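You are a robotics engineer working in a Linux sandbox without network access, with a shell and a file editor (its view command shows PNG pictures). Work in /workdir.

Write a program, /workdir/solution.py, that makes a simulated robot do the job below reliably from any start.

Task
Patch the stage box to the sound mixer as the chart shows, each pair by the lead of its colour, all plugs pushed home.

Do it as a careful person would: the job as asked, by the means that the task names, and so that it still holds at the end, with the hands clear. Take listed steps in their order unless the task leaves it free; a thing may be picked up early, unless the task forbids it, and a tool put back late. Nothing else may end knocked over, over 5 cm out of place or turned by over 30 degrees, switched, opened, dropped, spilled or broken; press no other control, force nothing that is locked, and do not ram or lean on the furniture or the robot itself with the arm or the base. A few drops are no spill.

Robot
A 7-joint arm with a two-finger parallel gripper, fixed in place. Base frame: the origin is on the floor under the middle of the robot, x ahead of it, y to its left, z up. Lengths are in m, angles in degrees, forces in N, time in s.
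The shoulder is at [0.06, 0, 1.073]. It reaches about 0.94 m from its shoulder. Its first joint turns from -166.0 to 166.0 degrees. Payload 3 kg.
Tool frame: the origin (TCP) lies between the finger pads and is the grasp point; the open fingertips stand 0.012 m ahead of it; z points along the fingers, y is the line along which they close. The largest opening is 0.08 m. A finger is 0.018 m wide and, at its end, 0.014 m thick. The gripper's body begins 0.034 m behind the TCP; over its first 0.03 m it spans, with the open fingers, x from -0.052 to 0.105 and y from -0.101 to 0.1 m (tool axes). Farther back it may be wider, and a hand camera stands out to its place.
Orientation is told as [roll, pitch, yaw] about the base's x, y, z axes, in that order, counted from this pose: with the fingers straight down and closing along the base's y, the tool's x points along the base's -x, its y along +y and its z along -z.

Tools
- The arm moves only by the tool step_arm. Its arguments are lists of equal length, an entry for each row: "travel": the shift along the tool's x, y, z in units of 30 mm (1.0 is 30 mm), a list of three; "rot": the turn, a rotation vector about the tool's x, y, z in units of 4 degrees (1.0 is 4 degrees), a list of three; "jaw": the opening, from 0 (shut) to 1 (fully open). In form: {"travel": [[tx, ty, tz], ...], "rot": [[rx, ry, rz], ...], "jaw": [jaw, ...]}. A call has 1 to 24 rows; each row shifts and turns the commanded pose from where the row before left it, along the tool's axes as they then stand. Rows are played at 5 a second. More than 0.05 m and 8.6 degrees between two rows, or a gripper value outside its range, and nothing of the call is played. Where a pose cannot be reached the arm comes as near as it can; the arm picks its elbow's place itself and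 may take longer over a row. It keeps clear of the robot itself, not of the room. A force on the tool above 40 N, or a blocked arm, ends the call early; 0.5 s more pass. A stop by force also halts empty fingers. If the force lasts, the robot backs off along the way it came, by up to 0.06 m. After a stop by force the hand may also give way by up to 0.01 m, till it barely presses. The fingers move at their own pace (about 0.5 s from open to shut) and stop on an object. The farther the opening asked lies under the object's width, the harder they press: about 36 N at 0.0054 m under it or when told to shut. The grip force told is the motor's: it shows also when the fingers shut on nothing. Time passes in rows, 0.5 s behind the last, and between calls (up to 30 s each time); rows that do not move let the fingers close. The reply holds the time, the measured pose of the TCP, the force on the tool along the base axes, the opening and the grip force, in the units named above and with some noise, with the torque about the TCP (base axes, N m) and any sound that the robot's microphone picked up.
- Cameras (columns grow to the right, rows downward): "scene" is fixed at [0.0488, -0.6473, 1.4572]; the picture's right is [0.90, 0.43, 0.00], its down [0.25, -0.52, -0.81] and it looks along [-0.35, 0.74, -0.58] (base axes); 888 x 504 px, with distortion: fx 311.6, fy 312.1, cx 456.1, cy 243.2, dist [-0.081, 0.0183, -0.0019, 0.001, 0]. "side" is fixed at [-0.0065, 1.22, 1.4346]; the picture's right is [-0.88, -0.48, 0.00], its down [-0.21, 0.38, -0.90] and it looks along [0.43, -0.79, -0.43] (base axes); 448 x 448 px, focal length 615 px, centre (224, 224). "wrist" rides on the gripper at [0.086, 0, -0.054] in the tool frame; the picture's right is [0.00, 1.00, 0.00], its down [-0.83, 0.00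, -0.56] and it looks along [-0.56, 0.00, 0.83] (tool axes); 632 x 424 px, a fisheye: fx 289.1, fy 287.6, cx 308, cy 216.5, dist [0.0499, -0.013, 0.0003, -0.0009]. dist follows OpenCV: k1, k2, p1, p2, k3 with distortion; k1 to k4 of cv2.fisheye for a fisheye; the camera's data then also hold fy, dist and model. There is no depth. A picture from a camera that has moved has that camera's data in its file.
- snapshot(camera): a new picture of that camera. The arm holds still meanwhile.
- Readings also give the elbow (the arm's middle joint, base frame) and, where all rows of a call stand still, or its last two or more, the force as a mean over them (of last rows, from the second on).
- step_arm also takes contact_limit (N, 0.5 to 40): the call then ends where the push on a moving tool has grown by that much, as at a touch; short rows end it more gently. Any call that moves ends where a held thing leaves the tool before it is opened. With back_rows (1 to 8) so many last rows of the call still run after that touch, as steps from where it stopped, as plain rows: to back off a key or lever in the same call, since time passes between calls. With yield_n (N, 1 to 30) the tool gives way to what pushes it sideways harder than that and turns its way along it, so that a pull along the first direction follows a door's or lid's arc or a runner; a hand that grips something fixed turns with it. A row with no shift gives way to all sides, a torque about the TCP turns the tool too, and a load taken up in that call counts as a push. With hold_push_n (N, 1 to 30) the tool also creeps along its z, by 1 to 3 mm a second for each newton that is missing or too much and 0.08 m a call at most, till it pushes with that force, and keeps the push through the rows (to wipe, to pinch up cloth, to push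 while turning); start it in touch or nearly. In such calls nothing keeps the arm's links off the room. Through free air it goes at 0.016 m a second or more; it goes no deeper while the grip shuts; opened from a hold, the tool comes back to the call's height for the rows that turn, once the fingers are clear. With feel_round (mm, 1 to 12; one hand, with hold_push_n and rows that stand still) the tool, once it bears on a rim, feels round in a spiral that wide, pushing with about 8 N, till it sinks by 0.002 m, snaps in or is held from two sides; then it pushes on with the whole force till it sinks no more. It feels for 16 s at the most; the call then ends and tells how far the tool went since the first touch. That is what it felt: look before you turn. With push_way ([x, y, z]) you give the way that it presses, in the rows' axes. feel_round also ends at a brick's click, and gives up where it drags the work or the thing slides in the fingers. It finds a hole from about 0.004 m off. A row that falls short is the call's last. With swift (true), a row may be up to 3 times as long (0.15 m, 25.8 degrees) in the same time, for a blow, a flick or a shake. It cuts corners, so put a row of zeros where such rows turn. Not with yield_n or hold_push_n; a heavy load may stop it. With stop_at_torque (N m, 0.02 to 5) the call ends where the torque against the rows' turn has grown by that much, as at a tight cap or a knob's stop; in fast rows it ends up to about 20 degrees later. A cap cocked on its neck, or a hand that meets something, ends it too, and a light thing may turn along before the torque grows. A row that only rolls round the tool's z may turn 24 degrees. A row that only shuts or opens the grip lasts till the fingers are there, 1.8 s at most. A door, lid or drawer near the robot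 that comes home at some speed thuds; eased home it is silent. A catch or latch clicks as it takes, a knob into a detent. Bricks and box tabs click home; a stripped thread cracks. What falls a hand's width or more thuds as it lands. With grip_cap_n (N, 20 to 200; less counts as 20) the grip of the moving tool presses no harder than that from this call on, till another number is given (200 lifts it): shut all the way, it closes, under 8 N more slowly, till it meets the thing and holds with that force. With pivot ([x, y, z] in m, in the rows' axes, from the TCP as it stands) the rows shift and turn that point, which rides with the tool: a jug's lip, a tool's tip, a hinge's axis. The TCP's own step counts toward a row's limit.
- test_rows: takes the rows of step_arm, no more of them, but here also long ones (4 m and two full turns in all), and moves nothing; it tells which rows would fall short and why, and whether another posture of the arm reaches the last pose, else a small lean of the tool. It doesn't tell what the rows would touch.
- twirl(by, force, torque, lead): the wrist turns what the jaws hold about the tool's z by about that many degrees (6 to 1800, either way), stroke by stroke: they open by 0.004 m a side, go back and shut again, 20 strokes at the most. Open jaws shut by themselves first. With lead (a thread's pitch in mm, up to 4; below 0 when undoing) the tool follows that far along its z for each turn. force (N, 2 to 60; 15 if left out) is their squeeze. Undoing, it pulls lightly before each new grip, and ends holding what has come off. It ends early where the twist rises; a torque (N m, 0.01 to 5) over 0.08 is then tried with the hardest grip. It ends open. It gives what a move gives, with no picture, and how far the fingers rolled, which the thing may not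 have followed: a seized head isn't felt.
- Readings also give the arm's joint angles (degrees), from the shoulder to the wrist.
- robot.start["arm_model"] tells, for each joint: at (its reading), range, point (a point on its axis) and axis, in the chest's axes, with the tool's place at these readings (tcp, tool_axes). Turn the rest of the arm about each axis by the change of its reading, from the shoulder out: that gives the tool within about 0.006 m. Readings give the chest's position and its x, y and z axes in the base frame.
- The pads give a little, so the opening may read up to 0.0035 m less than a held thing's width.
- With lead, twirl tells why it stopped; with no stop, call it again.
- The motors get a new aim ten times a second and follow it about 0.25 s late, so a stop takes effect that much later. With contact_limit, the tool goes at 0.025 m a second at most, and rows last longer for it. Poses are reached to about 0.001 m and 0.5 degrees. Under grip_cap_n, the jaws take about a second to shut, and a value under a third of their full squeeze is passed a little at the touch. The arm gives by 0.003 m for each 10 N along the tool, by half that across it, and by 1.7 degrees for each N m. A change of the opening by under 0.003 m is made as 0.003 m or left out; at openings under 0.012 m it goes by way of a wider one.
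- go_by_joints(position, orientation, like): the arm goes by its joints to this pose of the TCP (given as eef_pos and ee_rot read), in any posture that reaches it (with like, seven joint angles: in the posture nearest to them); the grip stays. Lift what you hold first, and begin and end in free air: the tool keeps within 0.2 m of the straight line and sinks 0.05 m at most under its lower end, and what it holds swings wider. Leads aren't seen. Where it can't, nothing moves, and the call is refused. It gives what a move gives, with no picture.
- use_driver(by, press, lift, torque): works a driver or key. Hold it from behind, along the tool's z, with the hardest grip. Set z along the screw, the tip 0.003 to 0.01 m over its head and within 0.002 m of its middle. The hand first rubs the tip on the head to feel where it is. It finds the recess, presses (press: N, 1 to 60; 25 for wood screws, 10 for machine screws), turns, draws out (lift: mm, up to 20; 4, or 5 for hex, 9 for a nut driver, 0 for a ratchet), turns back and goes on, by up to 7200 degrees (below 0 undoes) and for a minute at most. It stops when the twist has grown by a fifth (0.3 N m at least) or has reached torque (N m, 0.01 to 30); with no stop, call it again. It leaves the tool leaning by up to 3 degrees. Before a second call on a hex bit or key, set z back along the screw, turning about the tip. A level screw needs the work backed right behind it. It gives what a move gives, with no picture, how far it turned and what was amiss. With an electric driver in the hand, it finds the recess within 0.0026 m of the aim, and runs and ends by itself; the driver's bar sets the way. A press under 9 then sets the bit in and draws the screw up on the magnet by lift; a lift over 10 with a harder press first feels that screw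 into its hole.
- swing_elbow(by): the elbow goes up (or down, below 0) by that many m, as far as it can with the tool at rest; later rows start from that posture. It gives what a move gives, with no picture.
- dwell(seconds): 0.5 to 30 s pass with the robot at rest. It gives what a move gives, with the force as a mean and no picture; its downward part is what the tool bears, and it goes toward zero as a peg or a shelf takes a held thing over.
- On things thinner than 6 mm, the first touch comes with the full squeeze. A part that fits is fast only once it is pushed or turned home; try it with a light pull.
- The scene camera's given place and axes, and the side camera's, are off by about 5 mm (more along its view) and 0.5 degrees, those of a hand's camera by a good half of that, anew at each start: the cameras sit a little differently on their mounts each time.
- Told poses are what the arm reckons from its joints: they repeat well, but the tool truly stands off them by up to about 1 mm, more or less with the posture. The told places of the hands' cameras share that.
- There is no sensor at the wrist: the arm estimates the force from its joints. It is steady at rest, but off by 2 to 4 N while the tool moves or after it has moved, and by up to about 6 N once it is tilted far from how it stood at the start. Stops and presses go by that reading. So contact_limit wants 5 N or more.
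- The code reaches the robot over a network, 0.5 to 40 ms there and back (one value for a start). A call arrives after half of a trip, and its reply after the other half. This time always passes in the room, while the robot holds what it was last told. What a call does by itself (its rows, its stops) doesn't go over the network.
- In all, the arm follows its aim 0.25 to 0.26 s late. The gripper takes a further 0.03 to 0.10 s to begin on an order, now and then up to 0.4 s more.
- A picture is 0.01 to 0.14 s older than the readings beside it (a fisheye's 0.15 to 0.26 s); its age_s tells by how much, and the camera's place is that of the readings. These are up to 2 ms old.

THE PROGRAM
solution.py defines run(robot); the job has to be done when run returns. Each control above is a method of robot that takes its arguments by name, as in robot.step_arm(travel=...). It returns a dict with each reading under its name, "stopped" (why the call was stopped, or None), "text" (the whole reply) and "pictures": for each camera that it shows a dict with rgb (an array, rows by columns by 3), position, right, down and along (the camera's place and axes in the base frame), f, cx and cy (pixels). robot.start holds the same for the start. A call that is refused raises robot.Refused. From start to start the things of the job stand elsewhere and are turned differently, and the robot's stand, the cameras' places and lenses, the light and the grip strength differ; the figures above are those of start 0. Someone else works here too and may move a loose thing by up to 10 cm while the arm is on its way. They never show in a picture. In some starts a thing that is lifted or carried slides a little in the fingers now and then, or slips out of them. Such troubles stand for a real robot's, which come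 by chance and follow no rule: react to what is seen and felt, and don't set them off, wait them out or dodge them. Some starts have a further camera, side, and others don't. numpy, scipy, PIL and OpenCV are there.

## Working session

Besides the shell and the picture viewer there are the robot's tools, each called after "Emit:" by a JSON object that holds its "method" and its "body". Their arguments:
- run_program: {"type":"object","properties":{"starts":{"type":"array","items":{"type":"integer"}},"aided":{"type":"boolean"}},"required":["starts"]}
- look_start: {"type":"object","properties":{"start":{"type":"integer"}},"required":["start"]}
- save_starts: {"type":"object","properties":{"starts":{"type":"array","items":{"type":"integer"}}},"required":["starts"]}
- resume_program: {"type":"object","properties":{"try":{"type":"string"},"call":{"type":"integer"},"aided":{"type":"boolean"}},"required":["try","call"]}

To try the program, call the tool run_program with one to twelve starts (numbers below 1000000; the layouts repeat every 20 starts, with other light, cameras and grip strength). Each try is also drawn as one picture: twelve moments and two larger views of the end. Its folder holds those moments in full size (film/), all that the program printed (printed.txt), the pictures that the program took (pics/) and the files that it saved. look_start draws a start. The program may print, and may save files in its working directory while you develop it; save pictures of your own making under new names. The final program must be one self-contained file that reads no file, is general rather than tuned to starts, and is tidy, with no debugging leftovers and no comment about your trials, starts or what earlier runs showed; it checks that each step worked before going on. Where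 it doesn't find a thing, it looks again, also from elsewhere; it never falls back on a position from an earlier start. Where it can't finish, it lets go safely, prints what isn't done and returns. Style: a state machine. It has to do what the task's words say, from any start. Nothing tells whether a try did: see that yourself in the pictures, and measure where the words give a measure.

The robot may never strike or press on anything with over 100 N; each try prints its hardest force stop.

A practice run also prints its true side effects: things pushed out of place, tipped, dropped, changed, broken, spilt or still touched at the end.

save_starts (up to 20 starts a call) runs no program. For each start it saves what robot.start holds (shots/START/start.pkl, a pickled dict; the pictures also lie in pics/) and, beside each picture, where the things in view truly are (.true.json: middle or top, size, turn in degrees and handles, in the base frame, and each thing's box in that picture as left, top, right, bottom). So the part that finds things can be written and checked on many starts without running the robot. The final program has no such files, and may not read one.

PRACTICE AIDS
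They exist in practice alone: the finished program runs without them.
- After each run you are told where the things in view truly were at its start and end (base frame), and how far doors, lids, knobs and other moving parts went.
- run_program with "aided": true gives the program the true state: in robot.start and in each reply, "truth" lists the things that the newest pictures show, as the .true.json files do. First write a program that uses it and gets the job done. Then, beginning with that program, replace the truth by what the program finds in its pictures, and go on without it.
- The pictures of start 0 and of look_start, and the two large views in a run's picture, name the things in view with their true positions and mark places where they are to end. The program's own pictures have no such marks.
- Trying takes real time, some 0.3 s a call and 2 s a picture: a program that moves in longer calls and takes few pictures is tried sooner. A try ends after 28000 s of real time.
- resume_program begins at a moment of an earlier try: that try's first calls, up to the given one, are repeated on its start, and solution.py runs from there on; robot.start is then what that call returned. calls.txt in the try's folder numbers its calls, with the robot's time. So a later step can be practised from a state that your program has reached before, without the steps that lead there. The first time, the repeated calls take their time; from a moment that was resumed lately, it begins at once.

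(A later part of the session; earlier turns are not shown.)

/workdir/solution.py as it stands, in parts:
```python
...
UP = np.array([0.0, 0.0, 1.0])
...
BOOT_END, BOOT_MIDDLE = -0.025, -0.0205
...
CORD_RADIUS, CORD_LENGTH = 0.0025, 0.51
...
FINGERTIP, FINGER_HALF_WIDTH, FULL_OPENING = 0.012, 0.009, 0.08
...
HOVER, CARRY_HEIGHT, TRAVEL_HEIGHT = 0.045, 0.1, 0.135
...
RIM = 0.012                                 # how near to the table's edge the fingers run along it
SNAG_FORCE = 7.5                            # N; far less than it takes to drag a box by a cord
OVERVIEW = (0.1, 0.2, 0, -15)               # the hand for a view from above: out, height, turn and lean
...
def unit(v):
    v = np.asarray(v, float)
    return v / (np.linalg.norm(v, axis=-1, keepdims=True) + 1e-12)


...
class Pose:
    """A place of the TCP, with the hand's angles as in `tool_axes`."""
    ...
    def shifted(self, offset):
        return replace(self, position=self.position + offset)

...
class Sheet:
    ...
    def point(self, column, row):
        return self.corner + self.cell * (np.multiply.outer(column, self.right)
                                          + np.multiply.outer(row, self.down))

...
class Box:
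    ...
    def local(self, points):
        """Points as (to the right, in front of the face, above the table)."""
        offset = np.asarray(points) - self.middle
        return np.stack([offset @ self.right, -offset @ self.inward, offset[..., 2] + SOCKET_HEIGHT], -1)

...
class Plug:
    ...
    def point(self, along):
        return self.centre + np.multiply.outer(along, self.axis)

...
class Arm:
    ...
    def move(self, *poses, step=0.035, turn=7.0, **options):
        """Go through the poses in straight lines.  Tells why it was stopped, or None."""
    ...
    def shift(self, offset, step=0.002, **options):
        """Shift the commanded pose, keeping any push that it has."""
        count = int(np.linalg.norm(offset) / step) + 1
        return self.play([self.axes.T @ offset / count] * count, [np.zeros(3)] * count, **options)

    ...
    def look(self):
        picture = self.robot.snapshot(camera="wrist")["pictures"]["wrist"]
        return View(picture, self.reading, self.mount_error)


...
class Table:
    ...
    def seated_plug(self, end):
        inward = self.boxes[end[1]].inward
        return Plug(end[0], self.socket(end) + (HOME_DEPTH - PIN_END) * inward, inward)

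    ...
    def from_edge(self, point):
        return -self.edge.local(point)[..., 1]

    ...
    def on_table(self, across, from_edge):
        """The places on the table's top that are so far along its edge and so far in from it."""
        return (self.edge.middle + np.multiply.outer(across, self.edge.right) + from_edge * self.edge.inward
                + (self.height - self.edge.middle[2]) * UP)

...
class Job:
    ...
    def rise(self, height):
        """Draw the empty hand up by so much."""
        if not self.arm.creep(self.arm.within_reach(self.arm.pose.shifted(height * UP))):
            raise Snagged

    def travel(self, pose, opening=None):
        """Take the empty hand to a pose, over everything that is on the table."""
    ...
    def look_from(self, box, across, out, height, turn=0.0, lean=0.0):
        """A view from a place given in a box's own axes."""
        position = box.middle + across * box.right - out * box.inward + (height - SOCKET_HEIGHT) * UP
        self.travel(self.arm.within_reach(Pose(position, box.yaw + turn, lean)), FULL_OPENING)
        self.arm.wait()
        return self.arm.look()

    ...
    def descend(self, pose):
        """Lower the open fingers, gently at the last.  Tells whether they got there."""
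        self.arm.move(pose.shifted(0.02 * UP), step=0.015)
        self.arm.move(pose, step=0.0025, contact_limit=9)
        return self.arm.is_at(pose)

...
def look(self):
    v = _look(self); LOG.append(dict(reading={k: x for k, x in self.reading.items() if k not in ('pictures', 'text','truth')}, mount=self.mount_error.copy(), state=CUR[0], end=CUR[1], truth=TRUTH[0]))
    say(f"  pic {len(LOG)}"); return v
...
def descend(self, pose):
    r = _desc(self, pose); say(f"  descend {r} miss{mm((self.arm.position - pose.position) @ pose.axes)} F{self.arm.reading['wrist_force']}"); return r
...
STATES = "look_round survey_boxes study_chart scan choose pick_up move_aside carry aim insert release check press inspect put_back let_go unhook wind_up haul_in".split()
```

View /workdir/view/a.png

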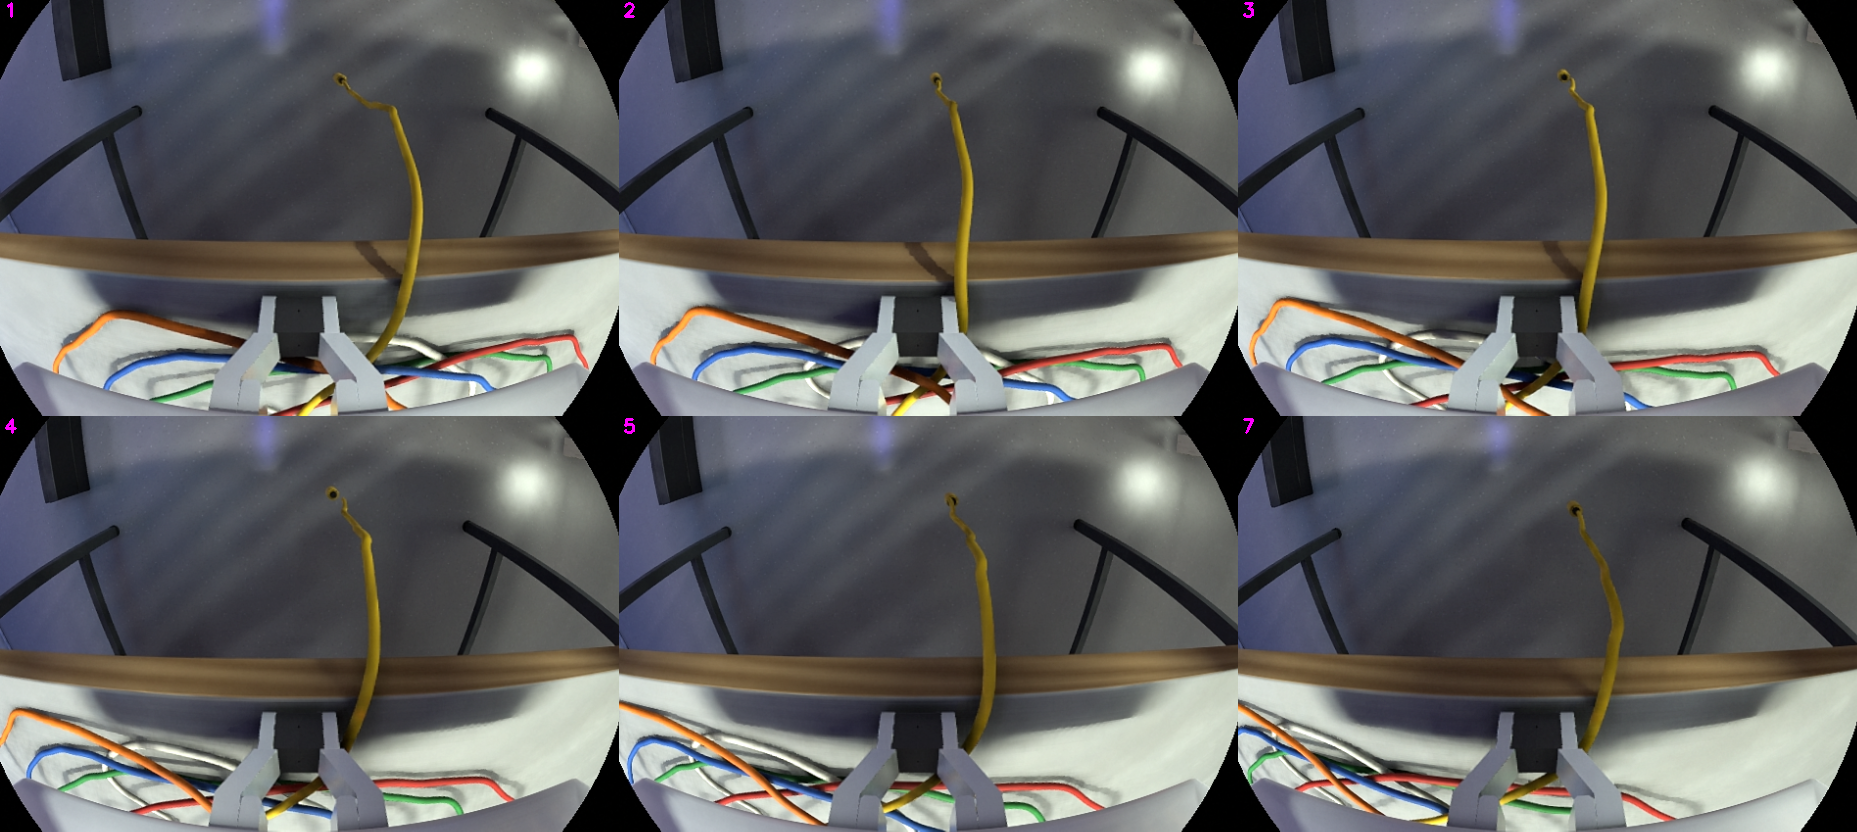

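```bash
cd /workdir && cat > x_rake.py <<'EOF'

def experiment(self):
    table, arm = self.table, self.arm
    def P(a, e, h=0.001): return Pose(table.on_table(a, e) + (FINGERTIP + h) * UP, table.edge.yaw)
    boot = table.seated_plug(('yellow', 1)).point(BOOT_END); a0 = table.edge.local(boot)[0]
    far = np.clip(a0 - 0.95 * CORD_LENGTH, -0.43, 0.43)
    first = P(0.05, RIM)
    self.travel(first.shifted(HOVER * UP), 0.0); self.descend(first)
    out = [a0, table.from_edge(boot), far]; A = np.arange(0.03, far - 0.001, -0.02)
    for k, a in enumerate(A):
        r = arm.move(P(a, np.interp(a, [far, far + 0.16], [0.13, RIM])), step=0.006)
        F = np.array(arm.reading['wrist_force']); l = table.edge.local(arm.position)
        out.append(f"{l[0]*1000:.0f}:{F @ table.edge.right:.0f}/{F @ table.edge.inward:.0f}/{F[2]:.0f}{'!' if r else ''}")
        if k >= len(A) - 12 and (len(A) - k) % 2 == 1: arm.look()
        if r or np.linalg.norm(F) > 15: break
    self.rise(0.04); arm.look(); self.look_from(table.front, -0.3, *OVERVIEW); print(*out)
    return None
Job.scan = experiment; STATES.remove('scan')
EOF
cat res_1124.py x_rake.py > solution.py; sed -i "s/^    print(' '.join(short).*/    print(' '.join(short))/" solution.py
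```

```text
(no output)
```

Emit:
{"method": "resume_program", "body": {"try": "051_start1124", "call": 717}}

```text
start 1124: the program ran to its end; ended at 1062 s after 25 calls; force stops 1, the hardest at 40 N; side effects: pb yellow a does not stay where it was left; picture: runs/054_start1124/film.png
truly, at the start (base frame, m): red lead middle [0.346, 0.512, 0.743]; red plug middle [0.137, 0.712, 0.747], turned -134.0 degrees; red plug middle [0.557, 0.312, 0.747], turned 47.0 degrees; yellow lead middle [0.43, 0.303, 0.743]; yellow plug middle [0.225, 0.509, 0.747], turned -137.0 degrees; yellow plug middle [0.635, 0.099, 0.747], turned 47.0 degrees; green lead middle [0.399, 0.579, 0.743]; green plug middle [0.23, 0.808, 0.747], turned 26.0 degrees; green plug middle [0.594, 0.365, 0.747], turned -143.0 degrees; blue lead middle [0.427, 0.417, 0.743]; blue plug middle [0.218, 0.618, 0.747], turned 55.0 degrees; blue plug middle [0.636, 0.216, 0.747], turned -136.0 degrees; white lead middle [0.484, 0.472, 0.743]; white plug middle [0.257, 0.652, 0.747], turned 59.0 degrees; white plug middle [0.711, 0.292, 0.747], turned -139.0 degrees; orange lead middle [0.273, 0.504, 0.743]
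truly, at the end (base frame, m): red lead middle [0.316, 0.518, 0.759]; red plug middle [0.291, 0.737, 0.78], turned -30.0 degrees; red plug middle [0.522, 0.478, 0.78], turned 135.0 degrees; yellow lead middle [0.293, 0.431, 0.673]; yellow plug middle [0.226, 0.448, 0.43], turned 25.0 degrees; yellow plug middle [0.495, 0.507, 0.78], turned -53.0 degrees; green lead middle [0.365, 0.468, 0.756]; green plug middle [0.343, 0.676, 0.78], turned -49.0 degrees; green plug middle [0.577, 0.42, 0.78], turned -47.0 degrees; blue lead middle [0.392, 0.432, 0.76]; blue plug middle [0.369, 0.646, 0.78], turned -47.0 degrees; blue plug middle [0.605, 0.391, 0.78], turned -47.0 degrees; white lead middle [0.39, 0.452, 0.756]; white plug middle [0.395, 0.615, 0.78], turned -48.0 degrees; white plug middle [0.55, 0.449, 0.78], turned -46.0 degrees; orange lead middle [0.425, 0.38, 0.76]
0.062340801454358524 0.19141960973167296 -0.42215919854564143 30:1/-0/-0 10:1/1/-0 -10:1/1/-1 -30:3/2/2 -51:2/-0/0 -70:2/0/-1 -90:2/-0/2 -110:3/-0/-0 -130:2/-0/0 -150:2/-0/-0 -169:2/1/0 -188:8/2/3 -200:2/1/-0!
```

```bash
cd /workdir; cat > x_rake.py <<'EOF'

def experiment(self):
    table, arm = self.table, self.arm
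    def P(a, e): return Pose(table.on_table(a, e) + (FINGERTIP + HH) * UP, table.edge.yaw + YY)
    boot = table.seated_plug(('yellow', 1)).point(BOOT_END); a0 = table.edge.local(boot)[0]
    far = np.clip(a0 - 0.95 * CORD_LENGTH, -0.43, 0.43)
    first = P(0.05, RIM)
    self.travel(first.shifted(HOVER * UP), 0.0); self.descend(first)
    out = []
    for pose in (P(far + 0.16, RIM), P(far, 0.13)):
        for k in range(20):
            r = arm.move(pose, step=0.005, contact_limit=SNAG_FORCE)
            F = np.array(arm.reading['wrist_force']); l = table.edge.local(arm.position)
            out.append(f"{l[0]*1000:.0f}:{F @ table.edge.right:.0f}/{F @ table.edge.inward:.0f}/{F[2]:.0f}{'!' if r else ''}")
            if not r: break
            if len(out) % 3 == 1: arm.look()
            arm.shift(-0.004 * unit(pose.position - arm.position))
        arm.look()
    self.rise(0.04); arm.look(); self.look_from(table.front, -0.3, *OVERVIEW); print(*out)
    return None
Job.scan = experiment; STATES.remove('scan')
HH, YY = 0.0012, 55
EOF
cat res_1124.py x_rake.py > solution.py; sed -i "s/^    print(' '.join(short).*/    print(' '.join(short))/" solution.py
```

```text
(no output)
```

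Emit:
{"method": "resume_program", "body": {"try": "051_start1124", "call": 717}}

```text
start 1124: the program ran to its end; ended at 1073 s after 24 calls; force stops 0; side effects: none; picture: runs/055_start1124/film.png
truly, at the start (base frame, m): red lead middle [0.346, 0.512, 0.743]; red plug middle [0.137, 0.712, 0.747], turned -134.0 degrees; red plug middle [0.557, 0.312, 0.747], turned 47.0 degrees; yellow lead middle [0.43, 0.303, 0.743]; yellow plug middle [0.225, 0.509, 0.747], turned -137.0 degrees; yellow plug middle [0.635, 0.099, 0.747], turned 47.0 degrees; green lead middle [0.399, 0.579, 0.743]; green plug middle [0.23, 0.808, 0.747], turned 26.0 degrees; green plug middle [0.594, 0.365, 0.747], turned -143.0 degrees; blue lead middle [0.427, 0.417, 0.743]; blue plug middle [0.218, 0.618, 0.747], turned 55.0 degrees; blue plug middle [0.636, 0.216, 0.747], turned -136.0 degrees; white lead middle [0.484, 0.472, 0.743]; white plug middle [0.257, 0.652, 0.747], turned 59.0 degrees; white plug middle [0.711, 0.292, 0.747], turned -139.0 degrees; orange lead middle [0.273, 0.504, 0.743]
truly, at the end (base frame, m): red lead middle [0.314, 0.52, 0.759]; red plug middle [0.291, 0.737, 0.78], turned -25.0 degrees; red plug middle [0.522, 0.478, 0.78], turned 135.0 degrees; yellow lead middle [0.264, 0.608, 0.76]; yellow plug middle [0.071, 0.818, 0.747], turned 37.0 degrees; yellow plug middle [0.495, 0.507, 0.78], turned -52.0 degrees; green lead middle [0.365, 0.468, 0.756]; green plug middle [0.343, 0.676, 0.78], turned -49.0 degrees; green plug middle [0.577, 0.42, 0.78], turned -47.0 degrees; blue lead middle [0.392, 0.432, 0.759]; blue plug middle [0.369, 0.646, 0.78], turned -47.0 degrees; blue plug middle [0.605, 0.391, 0.78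], turned -47.0 degrees; white lead middle [0.389, 0.454, 0.756]; white plug middle [0.395, 0.615, 0.78], turned -48.0 degrees; white plug middle [0.55, 0.449, 0.78], turned -46.0 degrees; orange lead middle [0.422, 0.384, 0.759]
-169:0/-0/0! -200:0/1/-1! -206:-0/0/0! -262:2/1/-1 -424:0/0/0
```

```bash
cd /workdir && ls && wc -l src/* && cat mk.sh && cat x_rake.py
```

```text
__pycache__
base_dev.py
cal.pkl
cam_dev.py
cand_044.py
chart_dev.py
common_dev.py
cordfirst.py
core.py
core_old.py
e1.py
e2.py
e3.py
e4.py
e40.py
e41.py
e42.py
e43.py
e44.py
e45.py
e46.py
e47.py
e48.py
e49.py
e5.py
e50.py
e51.py
e52.py
e53.py
e54.py
e6.py
e7.py
e8.py
edit.py
ends.py
exp_head.py
exp_push.py
final_candidate.py
keep_debug_014.py
mk.sh
mkres.py
pics
pics.py
res_1124.py
runs
scan_dev.py
shots
show.py
solution.py
src
src_bak_025
src_bak_030
src_bak_035
src_bak_037
src_bak_042
src_bak_044
src_bak_051
start0
stress.py
strip.py
surveys.pkl
t1.py
t10.py
t11.py
t12.py
t13.py
t14.py
t15.py
t16.py
t17.py
t18.py
t19.py
t2.py
t20.py
t21.py
t22.py
t23.py
t24.py
t25.py
t26.py
t27.py
t28.py
t29.py
t3.py
t30.py
t31.py
t32.py
t33.py
t34.py
t36.py
t37.py
t38.py
t39.py
t4.py
t40.py
t41.py
t42.py
t43.py
t44.py
t45.py
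t46.py
t5.py
t6.py
t7.py
t8.py
t9.py
tr.sh
view
x_pinch.py
x_rake.py
x_stroke.py
   322 src/a_head.py
   223 src/b_boxes.py
   115 src/c_chart.py
   225 src/d_plugs.py
   139 src/e_arm.py
   323 src/f_room.py
   606 src/g_job.py
   112 src/z_debug.py
  2065 total
#!/bin/bash
cd /workdir; cat src/[a-y]_*.py > core.py; cp core.py solution.py
if [ "$1" = debug ]; then cat src/z_debug.py >> solution.py; fi
python3 -m py_compile solution.py

def experiment(self):
    table, arm = self.table, self.arm
    def P(a, e): return Pose(table.on_table(a, e) + (FINGERTIP + HH) * UP, table.edge.yaw + YY)
    boot = table.seated_plug(('yellow', 1)).point(BOOT_END); a0 = table.edge.local(boot)[0]
    far = np.clip(a0 - 0.95 * CORD_LENGTH, -0.43, 0.43)
    first = P(0.05, RIM)
    self.travel(first.shifted(HOVER * UP), 0.0); self.descend(first)
    out = []
    for pose in (P(far + 0.16, RIM), P(far, 0.13)):
        for k in range(20):
            r = arm.move(pose, step=0.005, contact_limit=SNAG_FORCE)
            F = np.array(arm.reading['wrist_force']); l = table.edge.local(arm.position)
            out.append(f"{l[0]*1000:.0f}:{F @ table.edge.right:.0f}/{F @ table.edge.inward:.0f}/{F[2]:.0f}{'!' if r else ''}")
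            if not r: break
            if len(out) % 3 == 1: arm.look()
            arm.shift(-0.004 * unit(pose.position - arm.position))
        arm.look()
    self.rise(0.04); arm.look(); self.look_from(table.front, -0.3, *OVERVIEW); print(*out)
    return None
Job.scan = experiment; STATES.remove('scan')
HH, YY = 0.0012, 55
```

```bash
cd /workdir && cat src/a_head.py src/e_arm.py
```

```text
"""Patch the stage box to the sound mixer as the chart shows.

The hand camera finds the two rows of sockets and reads the chart against the
labels on the boxes.  Then one plug after the other is picked up, measured in
the fingers and pushed home.  A plug that the hand cannot take from the side is
first taken by the ends of its barrel or by its cord, and laid where there is room.

Lengths are in metres and angles in degrees.
"""
import itertools
from collections import Counter
from copy import copy
from dataclasses import dataclass, replace
from enum import Enum, auto
from functools import cached_property, lru_cache

import cv2
import numpy as np
from scipy.optimize import least_squares, linear_sum_assignment
from scipy.spatial.transform import Rotation

UP = np.array([0.0, 0.0, 1.0])

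# A plug, measured along its axis from the middle of its barrel.
BARREL_HALF, BARREL_RADIUS = 0.0152, 0.007
PIN_END, PIN_RADIUS = 0.045, 0.0032
BOOT_END, BOOT_MIDDLE = -0.025, -0.0205
SEEN_BARREL = (-0.0148, 0.0151, 0.00675)    # its back, front and radius, as their edges show in a picture
SEEN_PIN = (0.044, 0.003)                   # the same for its tip and radius
CORD_RADIUS, CORD_LENGTH = 0.0025, 0.51
CORD_BEND, EASY_SPAN = 0.11, 0.45           # a seated plug's cord bends so far back, and then spans this
HUES = {"red": (335, 372), "orange": (12, 41), "yellow": (41, 75), "green": (95, 170), "blue": (182, 232)}
COLOURS = (*HUES, "white")

# A box and its row of sockets.
SOCKETS, SOCKET_PITCH, SOCKET_HEIGHT = 6, 0.04, 0.04
RING_RADIUS, HOLE_RADIUS, LABEL_RISE = 0.0086, 0.004, 0.022
HOME_DEPTH, HOME_TOLERANCE = 0.0305, 0.0015  # of a pin's tip behind the ring
BOX_LENGTH, BOX_DEPTH, BOX_HEIGHT = 0.26, 0.12, 0.076
BOX_FRICTION, FRICTION_RADIUS = 28.0, 0.07    # N, and the lever at which it resists a turn
FARTHEST_SHOVE = 0.03
USUAL_TABLE_HEIGHT = 0.75

# The arm and the hand.
WRIST_TO_TCP, WRIST_OFFSET, LONGEST_STRETCH = 0.207, 0.088, 0.708
YAW_RANGE = (-108, 198)
FINGERTIP, FINGER_HALF_WIDTH, FULL_OPENING = 0.012, 0.009, 0.08

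# How the hand works.
DEEP_GRIP = 0.0048                          # the fingertips' depth under a plug's axis
PINCH_RISE, PINCH_OPENING = 0.004, 0.044    # their height over it, and their gap, for a pinch
SAG = 0.0006                                # by how much a pin that has entered its hole is raised
SPARE = 0.002                               # room for the error of a plug's place in a scan
HOVER, CARRY_HEIGHT, TRAVEL_HEIGHT = 0.045, 0.1, 0.135
PAD_GIVE = 0.001                            # by which the opening reads less than a held thing's width
TUG_LENGTH = 0.07                           # by which a plug is drawn out of a tight spot by its cord
RIM = 0.012                                 # how near to the table's edge the fingers run along it
SNAG_FORCE = 7.5                            # N; far less than it takes to drag a box by a cord
OVERVIEW = (0.1, 0.2, 0, -15)               # the hand for a view from above: out, height, turn and lean


# --------------------------------------------------------------------------
# Geometry
# --------------------------------------------------------------------------

def unit(v):
    v = np.asarray(v, float)
    return v / (np.linalg.norm(v, axis=-1, keepdims=True) + 1e-12)


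def heading(yaw):
    """The level unit vector at this yaw."""
    return np.array([np.cos(np.radians(yaw)), np.sin(np.radians(yaw)), 0.0])


def yaw_of(v):
    return float(np.degrees(np.arctan2(v[1], v[0])))


def wrap(angle):
    return (angle + 180.0) % 360.0 - 180.0


def flat_distance(a, b):
    return float(np.linalg.norm((np.asarray(a) - b)[:2]))


def tool_axes(yaw, lean=0.0, roll=0.0):
    """Tool axes with the camera facing `yaw` and the fingers leaning that way by `lean`."""
    turn = Rotation.from_euler("xyz", [roll, -lean, yaw], degrees=True)
    return turn.as_matrix() @ np.diag([-1.0, 1.0, -1.0])


@dataclass
class Pose:
    """A place of the TCP, with the hand's angles as in `tool_axes`."""
    position: np.ndarray
    yaw: float
    lean: float = 0.0
    roll: float = 0.0

    @classmethod
    def of(cls, reading):
        roll, pitch, yaw = reading["ee_rot"]
        return cls(np.array(reading["eef_pos"], float), yaw, -pitch, roll)

    @cached_property
    def axes(self):
        return tool_axes(self.yaw, self.lean, self.roll)

    def shifted(self, offset):
        return replace(self, position=self.position + offset)

    def at_height(self, z):
        return self.shifted((z - self.position[2]) * UP)

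    def is_like(self, other):
        return (flat_distance(self.position, other.position) < 0.008
                and abs(wrap(self.yaw - other.yaw)) < 10 and abs(self.lean - other.lean) < 5)

    def spun(self, angle):
        """The pose turned about the line of the fingers."""
        axes = self.axes @ Rotation.from_euler("z", angle, degrees=True).as_matrix()
        roll, pitch, yaw = Rotation.from_matrix(axes @ tool_axes(0)).as_euler("xyz", degrees=True)
        return Pose(self.position, yaw, -pitch, roll)


def hand_parts(opening):
    """The hand as blocks, each with its limits along the tool's x, y and z."""
    half = opening / 2
    parts = [((-0.052, -0.02), (-0.017, 0.017), (-0.09, -0.044)),
             ((0.06, 0.1), (-0.014, 0.014), (-0.075, -0.048))]
    for side in (-1, 1):
        parts.append(((-0.0095, 0.0095), (side * half, side * (half + 0.0135)), (-0.011, FINGERTIP)))
        parts.append(((-0.011, 0.011), (side * (half + 0.005), side * (half + 0.022)), (-0.034, -0.009)))
        for y in np.arange(0, 0.1, 0.025):
            parts.append(((-0.019, 0.019), (side * y, side * (y + 0.026)), (-0.07, -0.034)))
    return parts


def grid(*axes):
    """All combinations of the given values, one in each row."""
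    return np.stack(np.meshgrid(*axes, indexing="ij"), -1).reshape(-1, len(axes))


# --------------------------------------------------------------------------
# Pictures
# --------------------------------------------------------------------------

class View:
    """A fisheye picture of the hand camera, with the camera's place."""

    def __init__(self, picture, reading, mount_error=np.zeros(6)):
        self.rgb = brightened(picture["rgb"])
        self.tool, self.opening = Pose.of(reading), reading["opening"]
        self.focal = np.array([picture["f"], picture["fy"]], float)
        self.middle = np.array([picture["cx"], picture["cy"]], float)
        self.dist = np.asarray(picture["dist"], float)
        self.told_position = np.asarray(picture["position"], float)
        told_axes = np.column_stack([picture["right"], picture["down"], picture["along"]])
        self.told_axes = Rotation.from_matrix(told_axes).as_matrix()
        self.correct(mount_error)

    def correct(self, mount_error):
        """Allow for the camera's shift and turn on its mount, given in its own axes."""
        self.position = self.told_position + self.told_axes @ mount_error[:3]
        self.axes = self.told_axes @ Rotation.from_rotvec(mount_error[3:]).as_matrix()

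    def _stretch(self, angle):
        square, k = angle * angle, self.dist
        return 1 + square * (k[0] + square * (k[1] + square * (k[2] + square * k[3])))

    def project(self, points):
        local = (np.asarray(points, float) - self.position) @ self.axes
        radius = np.hypot(local[..., 0], local[..., 1]) + 1e-12
        angle = np.arctan2(radius, local[..., 2])
        scale = angle * self._stretch(angle) / radius
        return self.middle + self.focal * local[..., :2] * scale[..., None]

    def rays(self, pixels):
        plane = (np.asarray(pixels, float) - self.middle) / self.focal
        radius = np.linalg.norm(plane, axis=-1, keepdims=True) + 1e-12
        angle = radius
        for _ in range(8):
            angle = radius / self._stretch(angle)
        return np.concatenate([plane / radius * np.sin(angle), np.cos(angle)], -1) @ self.axes.T

    def hit(self, pixels, point, normal):
        """Where the rays of these pixels meet a plane."""
        rays = self.rays(pixels)
        length = ((point - self.position) @ normal) / (rays @ normal)
        return self.position + rays * length[..., None]

    def shows(self, pixels):
        """Which pixels lie within the picture and the lens's circle."""
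        height, width = self.rgb.shape[:2]
        inside = ((pixels > 2) & (pixels < [width - 3, height - 3])).all(-1)
        return inside & (np.linalg.norm(pixels - self.middle, axis=-1) < 0.475 * width)

    def cover(self, solids):
        """A mask of the pixels that convex solids cover, each given by points on it."""
        mask = np.zeros(self.rgb.shape[:2], np.float32)
        for points in solids:
            outline = cv2.convexHull(np.round(self.project(points) * 16).astype(np.int32))
            cv2.fillConvexPoly(mask, outline, 1.0, shift=4)
        return mask

    @cached_property
    def hand(self):
        """A mask of the pixels that the hand itself covers."""
        return self.cover(self.tool.position + grid(*part) @ self.tool.axes.T
                          for part in hand_parts(self.opening) if part[0][1] < 0.05)

    @cached_property
    def fingers(self):
        """Like `hand`, but a little smaller, so that the flanks of a held plug lie outside it."""
        return cv2.erode(self.hand, np.ones((1, 11)))

    @cached_property
    def tones(self):
        return blur(self.rgb.astype(np.float32), 0.6)

    @cached_property
    def light(self):
        """The brightness round each pixel, against which its edges are weighed."""
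        return blur(grey(self.rgb), 4.0) + 25

    @cached_property
    def shares(self):
        return colour_shares(blur(self.rgb, 0.6), white_of(self.rgb))


def sample(image, pixels):
    """An image's values at any array of pixel places."""
    count = pixels[..., 0].size
    flat = np.zeros((-(-count // 1024) * 1024, 2), np.float32)
    flat[:count] = pixels.reshape(-1, 2)
    values = cv2.remap(image, flat.reshape(-1, 1024, 2), None, cv2.INTER_LINEAR,
                       borderMode=cv2.BORDER_REPLICATE)
    return values.reshape(len(flat), -1)[:count].reshape(pixels.shape[:-1] + image.shape[2:])


class Sheet:
    """A rectangle in the room, cut into square cells, onto which views are redrawn."""

    def __init__(self, centre, right, down, width, height, cell):
        self.right, self.down, self.cell = right, down, cell
        columns, rows = int(round(width / cell)) + 1, int(round(height / cell)) + 1
        self.corner = centre - (right * (columns - 1) + down * (rows - 1)) * cell / 2
        self.points = self.point(*np.meshgrid(np.arange(columns), np.arange(rows)))

    def point(self, column, row):
        return self.corner + self.cell * (np.multiply.outer(column, self.right)
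                                          + np.multiply.outer(row, self.down))

    def cells(self, points):
        offset = (np.asarray(points) - self.corner) / self.cell
        return np.stack([offset @ self.right, offset @ self.down], -1)

    def draw(self, view, image=None):
        """The view (or an image made of it) on this sheet, and which cells it covers."""
        pixels = view.project(self.points)
        image = view.rgb if image is None else image
        return sample(image.astype(np.float32), pixels), view.shows(pixels)


def grey(rgb):
    return rgb.astype(np.float32).mean(-1)


def blur(image, sigma):
    return cv2.GaussianBlur(image, (0, 0), sigma)


def disc(radius):
    size = 2 * int(round(radius)) + 1
    return cv2.getStructuringElement(cv2.MORPH_ELLIPSE, (size, size))


def peaks(score, floor, spacing):
    """Local maxima above a floor as (column, row, value), the best first."""
    top = (score >= cv2.dilate(score, disc(spacing))) & (score > floor)
    rows, columns = np.nonzero(top)
    return sorted(zip(columns, rows, score[rows, columns]), key=lambda peak: -peak[2])


def summit(score):
    """The highest point of a score map, to a fraction of a cell, and its value."""
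    row, column = np.unravel_index(np.argmax(score), score.shape)
    place = np.array([column, row], float)
    if 0 < row < score.shape[0] - 1 and 0 < column < score.shape[1] - 1:
        for k, (a, b, c) in enumerate((score[row, column - 1:column + 2], score[row - 1:row + 2, column])):
            place[k] += 0.5 * (a - c) / min(a - 2 * b + c, -1e-9)
    return place, float(score[row, column])


def colour_shares(rgb, white, palest=0.22):
    """For each hue of the leads, how surely (0 to 1) each pixel has it."""
    balanced = np.clip(rgb.astype(np.float32) / 255 * (white.max() / white), 0, 1).astype(np.float32)
    hue, saturation, value = np.moveaxis(cv2.cvtColor(balanced, cv2.COLOR_RGB2HSV), -1, 0)
    vivid = np.clip((saturation - palest) / 0.2, 0, 1) * np.clip((saturation * value - 0.04) / 0.04, 0, 1)
    shares = {}
    for colour, (low, high) in HUES.items():
        inside = (high - low) / 2 - np.abs(wrap(hue - (low + high) / 2))
        shares[colour] = (vivid * np.clip(0.5 + inside / 6, 0, 1)).astype(np.float32)
    return shares


def white_of(rgb):
    """The colour that grey things have in this picture."""
    pixels = rgb[::4, ::4].reshape(-1, 3).astype(np.float32)
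    high, low = pixels.max(1), pixels.min(1)
    pale = pixels[(high < 250) & (low > 0.7 * high) & (high > np.percentile(high, 35))]
    return np.median(pale, 0) if len(pale) > 100 else np.full(3, 255, np.float32)


def brightened(rgb):
    """The picture, made lighter if it is dim, but not so far that its colours wash out."""
    gain = np.clip(min(170 / white_of(rgb).max(), 250 / (np.percentile(rgb.max(-1), 99) + 1)), 1, 4)
    return np.clip(np.round(rgb * np.float32(gain)), 0, 255).astype(np.uint8)


# --------------------------------------------------------------------------
# The arm
# --------------------------------------------------------------------------

class Snagged(Exception):
    """Something holds the empty hand back."""


class Arm:
    """Straight moves, the grip and the hand camera."""

    def __init__(self, robot):
        self.robot, self.reading = robot, robot.start
        chest = np.array(robot.start["chest axes"]).T
        self.shoulder = robot.start["chest position"] + chest @ robot.start["arm_model"]["point"][1]
        self.asked_opening = FULL_OPENING
        self.mount_error = np.zeros(6)
        self.heard = ""

    @property
    def pose(self):
        return Pose.of(self.reading)

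    @property
    def position(self):
        return self.pose.position

    @property
    def axes(self):
        return self.pose.axes

    @property
    def opening(self):
        return self.reading["opening"]

    def unwound(self, position, yaw):
        """The yaw as the last joint has to reach it, counted from the arm's own direction."""
        return (yaw - yaw_of(position - self.shoulder) + 135) % 360 - 135

    def stretch(self, pose):
        """How far the wrist is from the shoulder in a pose."""
        along = pose.axes[:, 2]
        offset = pose.position - WRIST_TO_TCP * along - self.shoulder
        sideways = np.linalg.norm(offset - (offset @ along) * along)
        return float(np.hypot(sideways - WRIST_OFFSET, offset @ along))

    def reaches(self, pose, margin=0.0):
        return (self.stretch(pose) <= LONGEST_STRETCH - margin
                and YAW_RANGE[0] <= self.unwound(pose.position, pose.yaw) <= YAW_RANGE[1])

    def within_reach(self, pose):
        """The pose, drawn toward the shoulder as far as needed."""
        while self.stretch(pose) > LONGEST_STRETCH - 0.01:
            pose = pose.shifted(0.005 * unit((self.shoulder - pose.position) * [1, 1, 0]))
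        return pose

    def play(self, travel, rot, **options):
        """Play rows given in m and degrees.  Tells why they were stopped, or None."""
        jaw = min(self.asked_opening / FULL_OPENING, 1.0)
        for first in range(0, len(travel), 24):
            rows = slice(first, first + 24)
            self.reading = self.robot.step_arm(travel=(np.array(travel[rows]) / 0.03).tolist(),
                                               rot=(np.array(rot[rows]) / 4).tolist(),
                                               jaw=[jaw] * len(travel[rows]), **options)
            self.heard += str(self.reading.get("heard") or "")
            if self.reading["stopped"]:
                return self.reading["stopped"]
        return None

    def move(self, *poses, step=0.035, turn=7.0, **options):
        """Go through the poses in straight lines.  Tells why it was stopped, or None."""
        def angles(pose):
            yaw = yaw_of(pose.position - self.shoulder) + self.unwound(pose.position, pose.yaw)
            return np.array([yaw, pose.lean, pose.roll])

        position, axes, start = self.position, self.axes, angles(self.pose)
        travel, rot = [], []
        for pose in poses:
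            end, way = angles(pose), pose.position - position
            count = int(max(np.linalg.norm(way) / step, np.linalg.norm(end - start) / turn)) + 1
            for k in range(1, count + 1):
                following = tool_axes(*(start + (end - start) * k / count))
                travel.append(axes.T @ way / count)
                rot.append(Rotation.from_matrix(axes.T @ following).as_rotvec(degrees=True))
                axes = following
            travel.append(np.zeros(3))
            rot.append(np.zeros(3))
            position, start = pose.position, end
        return self.play(travel, rot, **options)

    def creep(self, *poses):
        """Go through the poses gently, as a cord may have caught on the hand.  Tells whether it got there."""
        for pose in poses:
            stopped = self.move(pose, step=0.012, turn=4, contact_limit=SNAG_FORCE)
            if stopped and ("force" not in stopped or self.move(pose, step=0.012, turn=4, contact_limit=SNAG_FORCE)):
                return False
        return True

    def shift(self, offset, step=0.002, **options):
        """Shift the commanded pose, keeping any push that it has."""
        count = int(np.linalg.norm(offset) / step) + 1
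        return self.play([self.axes.T @ offset / count] * count, [np.zeros(3)] * count, **options)

    def stroke(self, direction):
        """Push briskly, the less far the harder the push already is, and ease off again."""
        push = -direction @ self.reading["wrist_force"]
        length = np.clip(0.0013 * (30 - push), 0.008, 0.02)
        return self.play(np.outer([length, -0.4 * length], direction @ self.axes), np.zeros((2, 3)))

    def wait(self, rows=1, **options):
        return self.play([np.zeros(3)] * rows, [np.zeros(3)] * rows, **options)

    def is_at(self, pose):
        return np.linalg.norm(self.position - pose.position) < 0.0025 and abs(wrap(self.pose.yaw - pose.yaw)) < 3

    def is_pulled(self):
        return np.linalg.norm(self.reading["wrist_force"]) > SNAG_FORCE

    def is_twisted(self):
        """Whether the elbow or the forearm has drifted to where the joints would run into their limits."""
        joints = self.reading["joint angles"]
        return abs(joints[2]) > 40 or abs(joints[4]) > 100

    def untwist(self):
        """Bring the elbow back over the line from the shoulder to the hand."""
        like = [yaw_of(self.position - self.shoulder), 15, 0, self.reading["joint angles"][3], 0, 50,
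                -self.unwound(self.position, self.pose.yaw)]
        self.reading = self.robot.go_by_joints(position=self.position.tolist(), orientation=self.reading["ee_rot"],
                                               like=[float(angle) for angle in like])

    def grip(self, opening, **options):
        self.asked_opening = opening
        self.wait(3, **options)

    def look(self):
        picture = self.robot.snapshot(camera="wrist")["pictures"]["wrist"]
        return View(picture, self.reading, self.mount_error)
```

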